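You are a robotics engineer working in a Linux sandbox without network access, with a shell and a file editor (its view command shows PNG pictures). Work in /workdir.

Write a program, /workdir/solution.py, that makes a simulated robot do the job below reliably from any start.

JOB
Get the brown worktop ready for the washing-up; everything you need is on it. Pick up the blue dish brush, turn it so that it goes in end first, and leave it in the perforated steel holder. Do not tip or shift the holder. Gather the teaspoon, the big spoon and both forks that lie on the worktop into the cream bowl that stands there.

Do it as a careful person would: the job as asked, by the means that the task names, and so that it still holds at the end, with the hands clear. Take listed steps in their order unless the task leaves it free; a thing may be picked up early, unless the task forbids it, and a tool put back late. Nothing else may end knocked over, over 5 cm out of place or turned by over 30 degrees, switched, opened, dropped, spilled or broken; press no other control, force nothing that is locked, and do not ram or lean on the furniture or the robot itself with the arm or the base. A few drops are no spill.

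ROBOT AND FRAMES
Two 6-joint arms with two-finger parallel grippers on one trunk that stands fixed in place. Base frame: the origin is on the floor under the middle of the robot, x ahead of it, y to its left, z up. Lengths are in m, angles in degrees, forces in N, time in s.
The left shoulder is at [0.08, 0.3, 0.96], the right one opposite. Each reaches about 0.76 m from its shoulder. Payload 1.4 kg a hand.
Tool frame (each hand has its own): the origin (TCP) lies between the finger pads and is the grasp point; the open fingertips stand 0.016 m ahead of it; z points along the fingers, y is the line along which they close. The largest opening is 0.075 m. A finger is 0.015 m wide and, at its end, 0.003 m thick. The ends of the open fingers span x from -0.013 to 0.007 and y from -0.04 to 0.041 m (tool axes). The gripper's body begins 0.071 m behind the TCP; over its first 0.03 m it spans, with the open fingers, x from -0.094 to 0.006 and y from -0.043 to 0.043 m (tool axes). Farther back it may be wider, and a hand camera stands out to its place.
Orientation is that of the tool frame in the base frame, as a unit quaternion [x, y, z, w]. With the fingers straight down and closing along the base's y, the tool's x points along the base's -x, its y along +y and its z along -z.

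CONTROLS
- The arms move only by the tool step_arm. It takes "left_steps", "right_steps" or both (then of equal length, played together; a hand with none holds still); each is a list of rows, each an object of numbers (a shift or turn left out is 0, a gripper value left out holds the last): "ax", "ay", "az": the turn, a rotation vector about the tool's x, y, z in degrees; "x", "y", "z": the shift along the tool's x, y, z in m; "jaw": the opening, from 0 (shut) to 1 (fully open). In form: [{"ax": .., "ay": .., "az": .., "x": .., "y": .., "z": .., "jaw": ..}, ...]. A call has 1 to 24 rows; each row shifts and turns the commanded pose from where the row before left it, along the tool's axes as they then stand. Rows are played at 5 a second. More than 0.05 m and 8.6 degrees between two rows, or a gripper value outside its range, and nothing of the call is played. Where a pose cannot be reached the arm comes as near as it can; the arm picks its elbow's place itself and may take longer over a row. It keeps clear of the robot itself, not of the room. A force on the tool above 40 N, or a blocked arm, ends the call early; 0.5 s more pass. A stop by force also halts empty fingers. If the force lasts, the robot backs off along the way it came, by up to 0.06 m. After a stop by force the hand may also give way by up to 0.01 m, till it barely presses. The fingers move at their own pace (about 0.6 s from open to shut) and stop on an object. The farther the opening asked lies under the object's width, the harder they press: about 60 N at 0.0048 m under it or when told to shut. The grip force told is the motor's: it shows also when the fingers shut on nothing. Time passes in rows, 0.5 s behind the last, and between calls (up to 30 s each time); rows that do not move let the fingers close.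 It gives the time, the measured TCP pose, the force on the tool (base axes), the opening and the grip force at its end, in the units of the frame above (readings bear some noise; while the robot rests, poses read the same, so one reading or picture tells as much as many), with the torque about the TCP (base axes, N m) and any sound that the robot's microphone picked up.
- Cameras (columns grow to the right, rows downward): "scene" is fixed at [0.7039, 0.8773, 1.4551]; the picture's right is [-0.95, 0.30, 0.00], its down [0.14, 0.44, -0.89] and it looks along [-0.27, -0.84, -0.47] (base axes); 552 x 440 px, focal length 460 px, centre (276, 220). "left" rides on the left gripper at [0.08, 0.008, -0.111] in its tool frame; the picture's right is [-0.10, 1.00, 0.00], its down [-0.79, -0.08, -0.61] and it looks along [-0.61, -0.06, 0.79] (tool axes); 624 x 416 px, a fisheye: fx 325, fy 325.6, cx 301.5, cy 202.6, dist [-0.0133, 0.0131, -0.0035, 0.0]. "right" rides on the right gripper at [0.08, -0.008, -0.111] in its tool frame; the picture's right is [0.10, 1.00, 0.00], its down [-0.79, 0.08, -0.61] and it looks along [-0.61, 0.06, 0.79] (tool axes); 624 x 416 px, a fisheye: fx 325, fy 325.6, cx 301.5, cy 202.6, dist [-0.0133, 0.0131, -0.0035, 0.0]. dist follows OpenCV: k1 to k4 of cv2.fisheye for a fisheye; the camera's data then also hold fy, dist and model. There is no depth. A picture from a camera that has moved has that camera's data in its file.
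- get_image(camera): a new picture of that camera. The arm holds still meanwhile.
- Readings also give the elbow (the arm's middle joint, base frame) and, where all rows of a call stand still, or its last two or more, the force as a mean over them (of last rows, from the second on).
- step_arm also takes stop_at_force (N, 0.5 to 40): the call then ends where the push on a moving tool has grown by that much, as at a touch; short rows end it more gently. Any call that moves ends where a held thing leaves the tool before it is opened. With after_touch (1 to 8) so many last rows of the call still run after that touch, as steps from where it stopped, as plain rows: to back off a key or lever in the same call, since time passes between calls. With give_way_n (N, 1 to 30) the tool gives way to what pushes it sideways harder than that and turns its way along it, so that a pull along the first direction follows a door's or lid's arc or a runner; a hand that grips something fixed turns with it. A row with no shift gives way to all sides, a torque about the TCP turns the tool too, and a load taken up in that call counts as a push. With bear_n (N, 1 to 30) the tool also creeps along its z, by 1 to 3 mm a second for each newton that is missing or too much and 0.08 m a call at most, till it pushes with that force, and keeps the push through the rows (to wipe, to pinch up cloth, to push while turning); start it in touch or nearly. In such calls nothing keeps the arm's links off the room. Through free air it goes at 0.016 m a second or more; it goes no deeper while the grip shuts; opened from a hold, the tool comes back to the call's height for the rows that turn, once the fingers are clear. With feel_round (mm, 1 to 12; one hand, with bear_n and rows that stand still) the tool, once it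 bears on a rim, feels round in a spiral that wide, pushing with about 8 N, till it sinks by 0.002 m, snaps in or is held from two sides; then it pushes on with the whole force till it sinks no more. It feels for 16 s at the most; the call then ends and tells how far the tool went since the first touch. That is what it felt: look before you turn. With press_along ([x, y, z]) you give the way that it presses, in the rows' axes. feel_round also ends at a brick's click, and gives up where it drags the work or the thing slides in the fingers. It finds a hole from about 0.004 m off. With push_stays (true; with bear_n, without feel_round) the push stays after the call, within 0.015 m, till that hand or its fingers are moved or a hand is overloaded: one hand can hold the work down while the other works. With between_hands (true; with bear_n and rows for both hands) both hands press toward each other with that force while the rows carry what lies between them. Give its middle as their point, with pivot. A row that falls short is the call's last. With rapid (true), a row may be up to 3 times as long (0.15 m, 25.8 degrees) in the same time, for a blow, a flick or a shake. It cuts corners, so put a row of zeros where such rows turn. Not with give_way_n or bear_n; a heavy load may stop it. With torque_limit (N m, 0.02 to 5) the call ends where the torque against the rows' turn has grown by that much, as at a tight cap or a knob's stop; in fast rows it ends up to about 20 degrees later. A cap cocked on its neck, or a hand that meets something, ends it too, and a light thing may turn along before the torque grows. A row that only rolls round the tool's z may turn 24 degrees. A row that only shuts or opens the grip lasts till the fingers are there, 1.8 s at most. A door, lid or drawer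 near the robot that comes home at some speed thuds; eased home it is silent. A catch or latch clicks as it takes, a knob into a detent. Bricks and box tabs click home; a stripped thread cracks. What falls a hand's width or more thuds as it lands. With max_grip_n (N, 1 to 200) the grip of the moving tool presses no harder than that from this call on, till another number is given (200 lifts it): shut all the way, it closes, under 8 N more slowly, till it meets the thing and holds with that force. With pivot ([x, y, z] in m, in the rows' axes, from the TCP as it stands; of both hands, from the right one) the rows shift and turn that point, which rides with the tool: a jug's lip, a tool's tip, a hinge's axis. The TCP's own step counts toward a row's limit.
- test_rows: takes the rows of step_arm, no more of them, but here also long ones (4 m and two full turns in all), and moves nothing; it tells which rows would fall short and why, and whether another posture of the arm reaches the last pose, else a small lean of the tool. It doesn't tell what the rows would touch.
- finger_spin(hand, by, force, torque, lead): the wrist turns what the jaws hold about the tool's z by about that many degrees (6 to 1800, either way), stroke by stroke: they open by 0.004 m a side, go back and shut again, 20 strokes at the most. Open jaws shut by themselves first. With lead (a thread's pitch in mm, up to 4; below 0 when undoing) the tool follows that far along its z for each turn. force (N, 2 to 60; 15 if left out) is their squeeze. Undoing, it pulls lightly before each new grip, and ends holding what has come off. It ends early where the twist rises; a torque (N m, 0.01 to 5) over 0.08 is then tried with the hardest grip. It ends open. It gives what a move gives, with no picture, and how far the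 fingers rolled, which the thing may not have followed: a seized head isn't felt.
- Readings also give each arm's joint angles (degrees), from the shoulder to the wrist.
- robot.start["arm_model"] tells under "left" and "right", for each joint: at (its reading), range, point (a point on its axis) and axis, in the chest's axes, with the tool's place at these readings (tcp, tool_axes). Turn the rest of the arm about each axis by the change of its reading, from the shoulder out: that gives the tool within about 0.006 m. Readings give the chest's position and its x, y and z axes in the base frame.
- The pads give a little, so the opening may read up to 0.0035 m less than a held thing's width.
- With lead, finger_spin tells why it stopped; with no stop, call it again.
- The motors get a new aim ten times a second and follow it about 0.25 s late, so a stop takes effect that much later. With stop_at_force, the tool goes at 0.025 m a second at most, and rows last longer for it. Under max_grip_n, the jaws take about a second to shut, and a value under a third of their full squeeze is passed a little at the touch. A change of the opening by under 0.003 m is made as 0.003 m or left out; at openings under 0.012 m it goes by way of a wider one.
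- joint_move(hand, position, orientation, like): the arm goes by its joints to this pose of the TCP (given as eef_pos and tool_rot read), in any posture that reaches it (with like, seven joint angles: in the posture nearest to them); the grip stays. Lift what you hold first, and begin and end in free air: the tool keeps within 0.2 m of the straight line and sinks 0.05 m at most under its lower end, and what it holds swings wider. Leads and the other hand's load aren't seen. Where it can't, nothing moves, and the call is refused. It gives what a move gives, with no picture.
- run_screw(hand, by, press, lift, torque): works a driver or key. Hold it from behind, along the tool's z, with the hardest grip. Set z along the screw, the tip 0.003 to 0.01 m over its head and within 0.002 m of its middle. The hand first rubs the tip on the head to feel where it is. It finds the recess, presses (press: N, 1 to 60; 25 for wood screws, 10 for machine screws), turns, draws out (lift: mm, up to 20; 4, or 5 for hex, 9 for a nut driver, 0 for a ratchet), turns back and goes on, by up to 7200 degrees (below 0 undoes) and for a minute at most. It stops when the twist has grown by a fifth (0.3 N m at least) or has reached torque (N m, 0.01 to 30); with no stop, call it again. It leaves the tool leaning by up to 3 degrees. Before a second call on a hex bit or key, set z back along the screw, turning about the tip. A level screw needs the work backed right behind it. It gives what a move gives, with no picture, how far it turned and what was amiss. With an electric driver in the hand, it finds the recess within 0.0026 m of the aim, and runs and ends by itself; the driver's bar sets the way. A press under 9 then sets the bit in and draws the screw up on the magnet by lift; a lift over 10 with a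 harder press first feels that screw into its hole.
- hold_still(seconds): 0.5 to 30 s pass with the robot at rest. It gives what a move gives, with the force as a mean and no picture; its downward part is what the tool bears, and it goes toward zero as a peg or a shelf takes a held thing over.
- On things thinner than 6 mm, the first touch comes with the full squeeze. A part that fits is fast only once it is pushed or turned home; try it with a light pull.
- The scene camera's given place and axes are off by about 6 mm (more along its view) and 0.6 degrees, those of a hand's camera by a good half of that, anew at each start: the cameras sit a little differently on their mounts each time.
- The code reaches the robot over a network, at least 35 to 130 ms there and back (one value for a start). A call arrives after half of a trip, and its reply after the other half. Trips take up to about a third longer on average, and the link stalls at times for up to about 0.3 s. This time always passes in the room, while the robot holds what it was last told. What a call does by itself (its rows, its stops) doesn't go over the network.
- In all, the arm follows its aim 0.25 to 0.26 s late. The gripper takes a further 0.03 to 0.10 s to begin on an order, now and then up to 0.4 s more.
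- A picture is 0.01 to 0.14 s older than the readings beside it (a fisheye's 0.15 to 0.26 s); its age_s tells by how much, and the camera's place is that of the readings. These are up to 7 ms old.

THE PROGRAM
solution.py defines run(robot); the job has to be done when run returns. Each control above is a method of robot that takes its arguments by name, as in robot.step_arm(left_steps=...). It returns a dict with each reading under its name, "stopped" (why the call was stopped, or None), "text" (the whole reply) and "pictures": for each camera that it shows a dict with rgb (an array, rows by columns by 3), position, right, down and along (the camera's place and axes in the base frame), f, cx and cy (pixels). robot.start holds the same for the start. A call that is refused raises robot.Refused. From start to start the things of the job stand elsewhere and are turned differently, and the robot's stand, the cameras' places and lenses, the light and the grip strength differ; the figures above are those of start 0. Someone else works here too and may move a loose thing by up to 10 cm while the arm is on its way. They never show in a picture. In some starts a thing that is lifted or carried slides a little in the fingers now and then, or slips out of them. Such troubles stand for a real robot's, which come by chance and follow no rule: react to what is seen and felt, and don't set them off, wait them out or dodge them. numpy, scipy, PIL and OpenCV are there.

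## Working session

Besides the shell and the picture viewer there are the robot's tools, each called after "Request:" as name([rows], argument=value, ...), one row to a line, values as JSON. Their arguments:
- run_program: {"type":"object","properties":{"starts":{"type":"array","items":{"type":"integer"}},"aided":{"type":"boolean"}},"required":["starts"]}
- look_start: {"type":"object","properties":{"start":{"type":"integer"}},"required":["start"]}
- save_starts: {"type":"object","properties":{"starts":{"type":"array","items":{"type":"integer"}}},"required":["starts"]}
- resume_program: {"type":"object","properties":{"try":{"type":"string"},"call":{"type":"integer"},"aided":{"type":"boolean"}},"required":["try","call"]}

Start 0 reads:
t: 0.0
left_eef_pos: [0.3985, 0.2994, 0.8864]
left_tool_rot: [0.006, 1.0, 0.003, 0.004]
left_contact_force: [0.4, -0.3, 0.2]
left_wrist_torque: [-0.01, -0.01, -0.01]
left_finger_gap: 0.075
left_grasp_force: 0.1
left_joint angles: [0.3, 26.6, 0.0, 93.1, 59.9, 90.3, -0.4]
left_elbow: [0.1981, 0.2989, 1.1959]
right_eef_pos: [0.2663, -0.5894, 0.8838]
right_tool_rot: [0.001, 1.0, -0.002, -0.003]
right_contact_force: [-0.6, 0.3, 0.7]
right_wrist_torque: [-0.02, 0.0, 0.01]
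right_finger_gap: 0.075
right_grasp_force: 0.0
right_joint angles: [-49.0, 27.2, 0.0, 92.8, 60.0, 90.4, -48.9]
right_elbow: [0.1518, -0.4061, 1.1949]
chest position: [0.0, 0.0001, 0.9598]
chest axes: [[1.0, 0.0, 0.0], [0.0, 1.0, 0.0], [0.0, 0.0, 1.0]]
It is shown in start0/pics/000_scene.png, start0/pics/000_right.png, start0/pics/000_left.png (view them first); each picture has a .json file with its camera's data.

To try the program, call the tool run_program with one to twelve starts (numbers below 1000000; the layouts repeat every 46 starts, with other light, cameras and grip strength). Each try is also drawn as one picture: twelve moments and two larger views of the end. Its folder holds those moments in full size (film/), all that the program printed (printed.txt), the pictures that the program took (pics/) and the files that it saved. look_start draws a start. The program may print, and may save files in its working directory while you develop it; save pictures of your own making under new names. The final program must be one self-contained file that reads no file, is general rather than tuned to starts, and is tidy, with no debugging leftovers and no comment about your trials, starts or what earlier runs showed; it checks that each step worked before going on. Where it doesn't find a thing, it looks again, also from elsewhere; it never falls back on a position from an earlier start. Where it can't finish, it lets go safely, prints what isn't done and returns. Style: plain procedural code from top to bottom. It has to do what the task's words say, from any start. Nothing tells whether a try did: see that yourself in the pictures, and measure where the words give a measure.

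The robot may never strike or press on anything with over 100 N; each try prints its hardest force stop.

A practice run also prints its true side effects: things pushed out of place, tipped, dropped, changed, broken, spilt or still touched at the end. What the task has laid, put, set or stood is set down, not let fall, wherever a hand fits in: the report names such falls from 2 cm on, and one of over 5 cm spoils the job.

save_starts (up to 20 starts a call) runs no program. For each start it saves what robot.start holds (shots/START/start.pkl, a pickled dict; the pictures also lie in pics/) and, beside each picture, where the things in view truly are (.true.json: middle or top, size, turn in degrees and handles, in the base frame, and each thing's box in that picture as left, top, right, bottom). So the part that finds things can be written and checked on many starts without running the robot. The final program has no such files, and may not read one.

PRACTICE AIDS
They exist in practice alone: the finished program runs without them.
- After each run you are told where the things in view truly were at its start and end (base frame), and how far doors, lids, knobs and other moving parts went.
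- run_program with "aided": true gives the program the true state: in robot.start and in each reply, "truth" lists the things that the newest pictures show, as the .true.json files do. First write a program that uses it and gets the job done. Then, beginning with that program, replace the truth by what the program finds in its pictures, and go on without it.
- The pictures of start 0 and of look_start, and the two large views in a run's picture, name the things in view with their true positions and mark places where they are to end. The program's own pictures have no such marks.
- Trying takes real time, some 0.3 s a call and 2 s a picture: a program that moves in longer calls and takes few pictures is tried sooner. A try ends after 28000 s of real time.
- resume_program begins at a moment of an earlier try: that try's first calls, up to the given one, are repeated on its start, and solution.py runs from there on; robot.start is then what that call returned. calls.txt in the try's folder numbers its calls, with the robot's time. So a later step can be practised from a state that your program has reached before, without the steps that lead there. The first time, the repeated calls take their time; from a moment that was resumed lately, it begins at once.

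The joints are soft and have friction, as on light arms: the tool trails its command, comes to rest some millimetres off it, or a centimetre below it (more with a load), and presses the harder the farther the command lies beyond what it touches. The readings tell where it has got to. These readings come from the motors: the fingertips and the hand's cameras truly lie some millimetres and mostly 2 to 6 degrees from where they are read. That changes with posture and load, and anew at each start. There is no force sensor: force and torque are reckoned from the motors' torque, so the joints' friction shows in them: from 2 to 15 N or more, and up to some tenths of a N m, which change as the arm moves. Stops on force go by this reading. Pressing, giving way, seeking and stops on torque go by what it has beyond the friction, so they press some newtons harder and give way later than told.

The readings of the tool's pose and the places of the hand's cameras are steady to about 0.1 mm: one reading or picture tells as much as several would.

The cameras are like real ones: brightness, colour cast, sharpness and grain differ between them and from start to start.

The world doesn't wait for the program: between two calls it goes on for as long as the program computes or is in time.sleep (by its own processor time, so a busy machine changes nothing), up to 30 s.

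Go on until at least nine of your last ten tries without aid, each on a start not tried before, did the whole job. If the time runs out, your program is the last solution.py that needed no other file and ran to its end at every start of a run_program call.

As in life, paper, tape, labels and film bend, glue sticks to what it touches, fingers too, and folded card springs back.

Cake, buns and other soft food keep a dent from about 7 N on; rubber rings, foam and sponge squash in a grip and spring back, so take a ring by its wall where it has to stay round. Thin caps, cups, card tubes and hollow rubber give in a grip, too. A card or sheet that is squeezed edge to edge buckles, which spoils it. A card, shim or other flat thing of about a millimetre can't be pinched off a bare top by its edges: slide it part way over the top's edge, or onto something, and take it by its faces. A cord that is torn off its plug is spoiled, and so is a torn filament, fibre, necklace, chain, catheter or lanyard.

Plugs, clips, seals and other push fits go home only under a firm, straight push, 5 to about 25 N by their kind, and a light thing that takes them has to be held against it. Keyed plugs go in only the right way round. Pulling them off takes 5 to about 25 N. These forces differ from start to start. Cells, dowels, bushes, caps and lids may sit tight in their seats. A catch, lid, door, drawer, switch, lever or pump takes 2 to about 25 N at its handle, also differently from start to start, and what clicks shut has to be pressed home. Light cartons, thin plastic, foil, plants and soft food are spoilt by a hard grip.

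```bash
cd /workdir; ls -laR . | head -50; cat start0/pics/*.json; nproc; free -g; python3 -c "import sys, numpy, scipy, cv2, PIL; print(sys.version, numpy.__version__, scipy.__version__, cv2.__version__, PIL.__version__)"; pip list 2>/dev/null
```

```text
.:
total 16
drwxr-xr-x  4 agent agent 4096 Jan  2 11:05 .
drwxr-xr-x 22 root  root  4096 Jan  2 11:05 ..
drwxr-xr-x  2 agent agent 4096 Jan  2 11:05 pics
drwxr-xr-x  3 agent agent 4096 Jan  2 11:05 start0

./pics:
total 8
drwxr-xr-x 2 agent agent 4096 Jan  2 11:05 .
drwxr-xr-x 4 agent agent 4096 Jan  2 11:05 ..

./start0:
total 12
drwxr-xr-x 3 agent agent 4096 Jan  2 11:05 .
drwxr-xr-x 4 agent agent 4096 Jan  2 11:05 ..
drwxr-xr-x 2 agent agent 4096 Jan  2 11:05 pics

./start0/pics:
total 1076
drwxr-xr-x 2 agent agent   4096 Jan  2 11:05 .
drwxr-xr-x 3 agent agent   4096 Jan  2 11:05 ..
-rw-r--r-- 1 agent agent    272 Jan  1  1970 000_left.json
-rw-r--r-- 1 agent agent 341678 Jan  1  1970 000_left.png
-rw-r--r-- 1 agent agent    274 Jan  1  1970 000_right.json
-rw-r--r-- 1 agent agent 369515 Jan  1  1970 000_right.png
-rw-r--r-- 1 agent agent    196 Jan  1  1970 000_scene.json
-rw-r--r-- 1 agent agent 362421 Jan  1  1970 000_scene.png
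{"position": [0.3177, 0.3081, 0.9966], "right": [0.1081, 0.9942, 0.0051], "down": [0.783, -0.0884, 0.6157], "along": [0.6126, -0.0626, -0.7879], "f": 325.0, "cx": 301.5, "cy": 202.6, "fy": 325.6, "dist": [-0.0133, 0.0131, -0.0035, 0.0], "model": "fisheye", "age_s": 0.228}{"position": [0.1872, -0.5968, 0.9963], "right": [-0.0961, 0.9954, -0.0036], "down": [0.7916, 0.0786, 0.6059], "along": [0.6034, 0.0553, -0.7955], "f": 325.0, "cx": 301.5, "cy": 202.6, "fy": 325.6, "dist": [-0.0133, 0.0131, -0.0035, 0.0], "model": "fisheye", "age_s": 0.179}{"position": [0.7039, 0.8773, 1.4551], "right": [-0.953, 0.3031, 0.0], "down": [0.141, 0.4433, -0.8852], "along": [-0.2683, -0.8436, -0.4652], "f": 460.1, "cx": 276.0, "cy": 220.0, "age_s": 0.108}2
               total        used        free      shared  buff/cache   available
Mem:               3           0           3           0           0           3
Swap:              0           0           0
3.13.15 (main, Aug  5 2026, 12:25:43) [GCC 15.3.0] 2.3.5 1.16.1 4.12.0 12.3.0
```

View /workdir/start0/pics/000_scene.png

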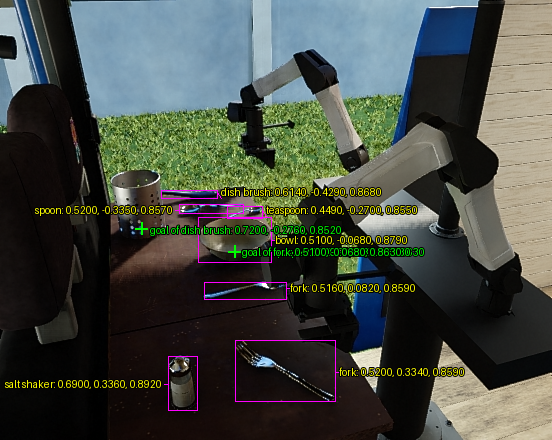

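View /workdir/start0/pics/000_right.png

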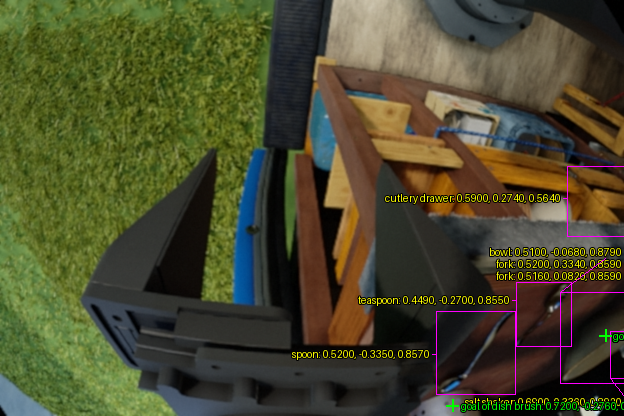

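View /workdir/start0/pics/000_left.png

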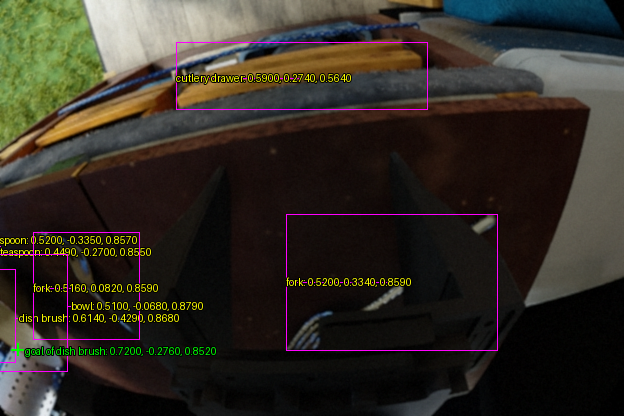

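Request:
save_starts(starts=[0,1,2,3,4,5,6,7,8,9,10,11,12,13,14,15,16,17,18,19])

```text
shots/0: start.pkl, pics/000_scene.true.json, pics/000_right.true.json, pics/000_left.true.json
shots/1: start.pkl, pics/000_scene.true.json, pics/000_right.true.json, pics/000_left.true.json
shots/2: start.pkl, pics/000_scene.true.json, pics/000_right.true.json, pics/000_left.true.json
shots/3: start.pkl, pics/000_scene.true.json, pics/000_right.true.json, pics/000_left.true.json
shots/4: start.pkl, pics/000_scene.true.json, pics/000_right.true.json, pics/000_left.true.json
shots/5: start.pkl, pics/000_scene.true.json, pics/000_right.true.json, pics/000_left.true.json
shots/6: start.pkl, pics/000_scene.true.json, pics/000_right.true.json, pics/000_left.true.json
shots/7: start.pkl, pics/000_scene.true.json, pics/000_right.true.json, pics/000_left.true.json
shots/8: start.pkl, pics/000_scene.true.json, pics/000_right.true.json, pics/000_left.true.json
shots/9: start.pkl, pics/000_scene.true.json, pics/000_right.true.json, pics/000_left.true.json
shots/10: start.pkl, pics/000_scene.true.json, pics/000_right.true.json, pics/000_left.true.json
shots/11: start.pkl, pics/000_scene.true.json, pics/000_right.true.json, pics/000_left.true.json
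shots/12: start.pkl, pics/000_scene.true.json, pics/000_right.true.json, pics/000_left.true.json
shots/13: start.pkl, pics/000_scene.true.json, pics/000_right.true.json, pics/000_left.true.json
shots/14: start.pkl, pics/000_scene.true.json, pics/000_right.true.json, pics/000_left.true.json
shots/15: start.pkl, pics/000_scene.true.json, pics/000_right.true.json, pics/000_left.true.json
shots/16: start.pkl, pics/000_scene.true.json, pics/000_right.true.json, pics/000_left.true.json
shots/17: start.pkl, pics/000_scene.true.json, pics/000_right.true.json, pics/000_left.true.json
shots/18: start.pkl, pics/000_scene.true.json, pics/000_right.true.json, pics/000_left.true.json
shots/19: start.pkl, pics/000_scene.true.json, pics/000_right.true.json, pics/000_left.true.json
```

Request:
look_start(start=1)

```text
t: 0.0
left_eef_pos: [0.3975, 0.3027, 0.8854]
left_tool_rot: [0.0, 1.0, 0.003, 0.002]
left_contact_force: [-0.2, 0.4, -0.4]
left_wrist_torque: [0.03, 0.02, -0.03]
left_finger_gap: 0.0749
left_grasp_force: 0.1
left_joint angles: [-0.3, 26.6, 0.0, 93.2, 60.0, 90.3, -0.3]
left_elbow: [0.1979, 0.3009, 1.1962]
right_eef_pos: [0.3978, -0.2992, 0.8843]
right_tool_rot: [-0.002, 1.0, 0.003, 0.003]
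right_contact_force: [0.4, 0.3, 1.1]
right_wrist_torque: [0.0, -0.04, -0.01]
right_finger_gap: 0.0749
right_grasp_force: 0.1
right_joint angles: [0.0, 26.7, 0.0, 93.4, 59.6, 89.6, -0.3]
right_elbow: [0.199, -0.2999, 1.196]
chest position: [0.0002, 0.0001, 0.9598]
chest axes: [[1.0, 0.0, 0.0], [0.0, 1.0, 0.0], [0.0, 0.0, 1.0]]
pictures: runs/002_start1/pics/000_scene.png, runs/002_start1/pics/000_right.png, runs/002_start1/pics/000_left.png
```

```bash
cd /workdir; ls -R shots/0; cat shots/0/pics/000_scene.true.json; echo; python3 -c "
import pickle
d=pickle.load(open('shots/0/start.pkl','rb'))
for k,v in d.items():
    if k=='pictures':
        for c,p in v.items():
            print(c,{kk:(vv if kk!='rgb' else vv.shape) for kk,vv in p.items()})
    else: print(k,repr(v))
"
```

```text
shots/0:
pics
start.pkl

shots/0/pics:
000_left.json
000_left.png
000_left.true.json
000_right.json
000_right.png
000_right.true.json
000_scene.json
000_scene.png
000_scene.true.json
{"time_s": 0.0, "things": [{"name": "dish brush", "centre": [0.614, -0.429, 0.868], "size": [0.25, 0.05, 0.039], "yaw": -1.0, "tilt": 0, "foot_top_z": [0.848, 0.887], "handles": [[0.549, -0.428, 0.861]], "box": [161, 190, 217, 198]}, {"name": "cutlery holder", "top": [0.72, -0.276, 0.852], "size": [0.084, 0.084], "yaw": 124.0}, {"name": "teaspoon", "centre": [0.449, -0.27, 0.855], "size": [0.14, 0.029, 0.014], "yaw": -167.0, "tilt": 0, "foot_top_z": [0.848, 0.862], "handles": [[0.468, -0.266, 0.855]], "box": [227, 206, 262, 218]}, {"name": "bowl", "top": [0.51, -0.068, 0.863], "size": [0.076, 0.076], "yaw": 160.0}, {"name": "spoon", "centre": [0.52, -0.335, 0.857], "size": [0.189, 0.039, 0.018], "yaw": 0.0, "tilt": 0, "foot_top_z": [0.848, 0.866], "handles": [[0.494, -0.335, 0.856]], "box": [179, 204, 243, 213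]}, {"name": "fork", "centre": [0.516, 0.082, 0.859], "size": [0.195, 0.025, 0.022], "yaw": 179.0, "tilt": 0, "foot_top_z": [0.848, 0.87], "handles": [[0.543, 0.081, 0.855]], "box": [204, 282, 286, 299]}, {"name": "fork", "centre": [0.52, 0.334, 0.859], "size": [0.195, 0.025, 0.022], "yaw": -52.0, "tilt": 0, "foot_top_z": [0.848, 0.87], "handles": [[0.503, 0.356, 0.855]], "box": [235, 340, 335, 401]}, {"name": "salt shaker", "centre": [0.69, 0.336, 0.892], "size": [0.042, 0.042, 0.088], "yaw": -90.0, "tilt": 0, "foot_top_z": [0.848, 0.936], "box": [168, 356, 197, 410]}, {"name": "cutlery drawer", "centre": [0.59, 0.274, 0.564], "handles": [[0.412, 0.269, 0.623]], "moves": "slides", "axis": [-1.0, 0.0, 0.0], "now": 0.0, "shut_open": [0.0, 0.3]}, {"name": "bowl", "centre": [0.51, -0.068, 0.879], "size": [0.172, 0.172, 0.062], "yaw": 160.0, "tilt": 0, "foot_top_z": [0.848, 0.91], "box": [198, 217, 271, 262]}]}
stopped None
text 't: 0.0\nleft_eef_pos: [0.3985, 0.2994, 0.8864]\nleft_tool_rot: [0.006, 1.0, 0.003, 0.004]\nleft_contact_force: [0.4, -0.3, 0.2]\nleft_wrist_torque: [-0.01, -0.01, -0.01]\nleft_finger_gap: 0.075\nleft_grasp_force: 0.1\nleft_joint angles: [0.3, 26.6, 0.0, 93.1, 59.9, 90.3, -0.4]\nleft_elbow: [0.1981, 0.2989, 1.1959]\nright_eef_pos: [0.2663, -0.5894, 0.8838]\nright_tool_rot: [0.001, 1.0, -0.002, -0.003]\nright_contact_force: [-0.6, 0.3, 0.7]\nright_wrist_torque: [-0.02, 0.0, 0.01]\nright_finger_gap: 0.075\nright_grasp_force: 0.0\nright_joint angles: [-49.0, 27.2, 0.0, 92.8, 60.0, 90.4, -48.9]\nright_elbow: [0.1518, -0.4061, 1.1949]\nchest position: [0.0, 0.0001, 0.9598]\nchest axes: [[1.0, 0.0, 0.0], [0.0, 1.0, 0.0], [0.0, 0.0, 1.0]]'
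t 0.0
left_eef_pos [0.3985, 0.2994, 0.8864]
left_tool_rot [0.006, 1.0, 0.003, 0.004]
left_contact_force [0.4, -0.3, 0.2]
left_wrist_torque [-0.01, -0.01, -0.01]
left_finger_gap 0.075
left_grasp_force 0.1
left_joint angles [0.3, 26.6, 0.0, 93.1, 59.9, 90.3, -0.4]
left_elbow [0.1981, 0.2989, 1.1959]
right_eef_pos [0.2663, -0.5894, 0.8838]
right_tool_rot [0.001, 1.0, -0.002, -0.003]
right_contact_force [-0.6, 0.3, 0.7]
right_wrist_torque [-0.02, 0.0, 0.01]
right_finger_gap 0.075
right_grasp_force 0.0
right_joint angles [-49.0, 27.2, 0.0, 92.8, 60.0, 90.4, -48.9]
right_elbow [0.1518, -0.4061, 1.1949]
chest position [0.0, 0.0001, 0.9598]
chest axes [[1.0, 0.0, 0.0], [0.0, 1.0, 0.0], [0.0, 0.0, 1.0]]
scene {'position': array([0.7039, 0.8773, 1.4551]), 'right': array([-0.953 ,  0.3031,  0.    ]), 'down': array([ 0.141 ,  0.4433, -0.8852]), 'along': array([-0.2683, -0.8436, -0.4652]), 'f': 460.1, 'cx': 276.0, 'cy': 220.0, 'age_s': 0.108, 'rgb': (440, 552, 3)}
right {'position': array([ 0.1872, -0.5968,  0.9963]), 'right': array([-0.0961,  0.9954, -0.0036]), 'down': array([0.7916, 0.0786, 0.6059]), 'along': array([ 0.6034,  0.0553, -0.7955]), 'f': 325.0, 'cx': 301.5, 'cy': 202.6, 'fy': 325.6, 'dist': array([-0.0133,  0.0131, -0.0035,  0.    ]), 'model': 'fisheye', 'age_s': 0.179, 'rgb': (416, 624, 3)}
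left {'position': array([0.3177, 0.3081, 0.9966]), 'right': array([0.1081, 0.9942, 0.0051]), 'down': array([ 0.783 , -0.0884,  0.6157]), 'along': array([ 0.6126, -0.0626, -0.7879]), 'f': 325.0, 'cx': 301.5, 'cy': 202.6, 'fy': 325.6, 'dist': array([-0.0133,  0.0131, -0.0035,  0.    ]), 'model': 'fisheye', 'age_s': 0.228, 'rgb': (416, 624, 3)}
arm_model {'left': {'at': [0.28, 26.6, 0.0, 93.1, 59.91, 90.25, -0.37], 'range': [[-148.0, 173.0], [-88.0, 118.0], [0.0, 0.0], [2.0, 175.0], [-88.0, 88.0], [2.0, 178.0], [-118.0, 118.0]], 'point': [[0.06, 0.3, -0.0409], [0.08, 0.2999, 0.0], [0.08, 0.2999, 0.0], [0.1982, 0.2993, 0.2361], [0.4407, 0.2981, 0.1668], [0.4808, 0.298, 0.0931], [0.4415, 0.2983, 0.0575]], 'axis': [[0.0, 0.0, -1.0], [0.0048, 1.0, 0.0], [0.0, 0.0, 0.0], [0.0048, 1.0, 0.0], [0.0048, 1.0, 0.0], [1.0, -0.0048, 0.0069], [-0.007, -0.0044, 1.0]], 'slides': [False, False, False, False, False, False, False], 'tcp': [0.3984, 0.2994, -0.0738], 'tool_axes': [[-0.9999, 0.0114, -0.0069], [0.0113, 0.9999, 0.0044], [0.007, 0.0044, -1.0]]}, 'right': {'at': [-49.0, 27.22, 0.0, 92.82, 59.98, 90.39, -48.9], 'range': [[-148.0, 173.0], [-88.0, 118.0], [0.0, 0.0], [2.0, 175.0], [-88.0, 88.0], [2.0, 178.0], [-118.0, 118.0]], 'point': [[0.06, -0.3, -0.0409], [0.0731, -0.3151, 0.0], [0.0731, -0.3151, 0.0], [0.1524, -0.4062, 0.2348], [0.3112, -0.5889, 0.1641], [0.3371, -0.6187, 0.0901], [0.311, -0.5891, 0.0548]], 'axis': [[0.0, 0.0, 1.0], [0.7547, 0.6561, 0.0], [0.0, 0.0, 0.0], [0.7547, 0.6561, 0.0], [0.7547, 0.6561, 0.0], [-0.6561, 0.7547, 0.0003], [-0.0054, -0.0043, -1.0]], 'slides': [False, False, False, False, False, False, False], 'tcp': [0.2663, -0.5896, -0.076], 'tool_axes': [[-1.0, 0.0018, 0.0054], [0.0018, 1.0, -0.0043], [-0.0054, -0.0043, -1.0]]}}
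```

View /workdir/runs/002_start1/pics/000_scene.png

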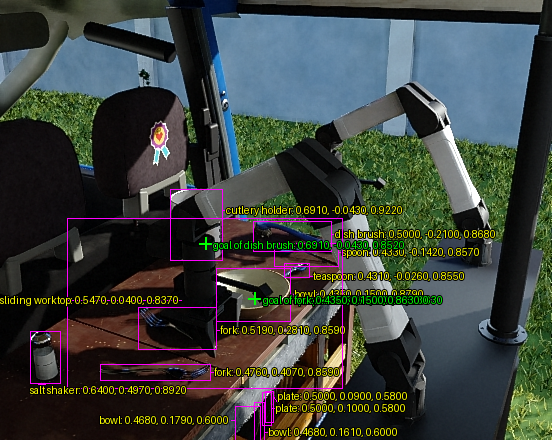

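Request:
save_starts(starts=[20,21,22,23,24,25,26,27,28,29,30,31,32,33,34,35,36,37,38,39])

```text
shots/20: start.pkl, pics/000_scene.true.json, pics/000_right.true.json, pics/000_left.true.json
shots/21: start.pkl, pics/000_scene.true.json, pics/000_right.true.json, pics/000_left.true.json
shots/22: start.pkl, pics/000_scene.true.json, pics/000_right.true.json, pics/000_left.true.json
shots/23: start.pkl, pics/000_scene.true.json, pics/000_right.true.json, pics/000_left.true.json
shots/24: start.pkl, pics/000_scene.true.json, pics/000_right.true.json, pics/000_left.true.json
shots/25: start.pkl, pics/000_scene.true.json, pics/000_right.true.json, pics/000_left.true.json
shots/26: start.pkl, pics/000_scene.true.json, pics/000_right.true.json, pics/000_left.true.json
shots/27: start.pkl, pics/000_scene.true.json, pics/000_right.true.json, pics/000_left.true.json
start 28: the simulator could not run this start; take another
shots/29: start.pkl, pics/000_scene.true.json, pics/000_right.true.json, pics/000_left.true.json
shots/30: start.pkl, pics/000_scene.true.json, pics/000_right.true.json, pics/000_left.true.json
shots/31: start.pkl, pics/000_scene.true.json, pics/000_right.true.json, pics/000_left.true.json
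shots/32: start.pkl, pics/000_scene.true.json, pics/000_right.true.json, pics/000_left.true.json
shots/33: start.pkl, pics/000_scene.true.json, pics/000_right.true.json, pics/000_left.true.json
shots/34: start.pkl, pics/000_scene.true.json, pics/000_right.true.json, pics/000_left.true.json
shots/35: start.pkl, pics/000_scene.true.json, pics/000_right.true.json, pics/000_left.true.json
shots/36: start.pkl, pics/000_scene.true.json, pics/000_right.true.json, pics/000_left.true.json
shots/37: start.pkl, pics/000_scene.true.json, pics/000_right.true.json, pics/000_left.true.json
shots/38: start.pkl, pics/000_scene.true.json, pics/000_right.true.json, pics/000_left.true.json
shots/39: start.pkl, pics/000_scene.true.json, pics/000_right.true.json, pics/000_left.true.json
```

Request:
save_starts(starts=[40,41,42,43,44,45])

```text
shots/40: start.pkl, pics/000_scene.true.json, pics/000_right.true.json, pics/000_left.true.json
shots/41: start.pkl, pics/000_scene.true.json, pics/000_right.true.json, pics/000_left.true.json
shots/42: start.pkl, pics/000_scene.true.json, pics/000_right.true.json, pics/000_left.true.json
shots/43: start.pkl, pics/000_scene.true.json, pics/000_right.true.json, pics/000_left.true.json
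shots/44: start.pkl, pics/000_scene.true.json, pics/000_right.true.json, pics/000_left.true.json
shots/45: start.pkl, pics/000_scene.true.json, pics/000_right.true.json, pics/000_left.true.json
```

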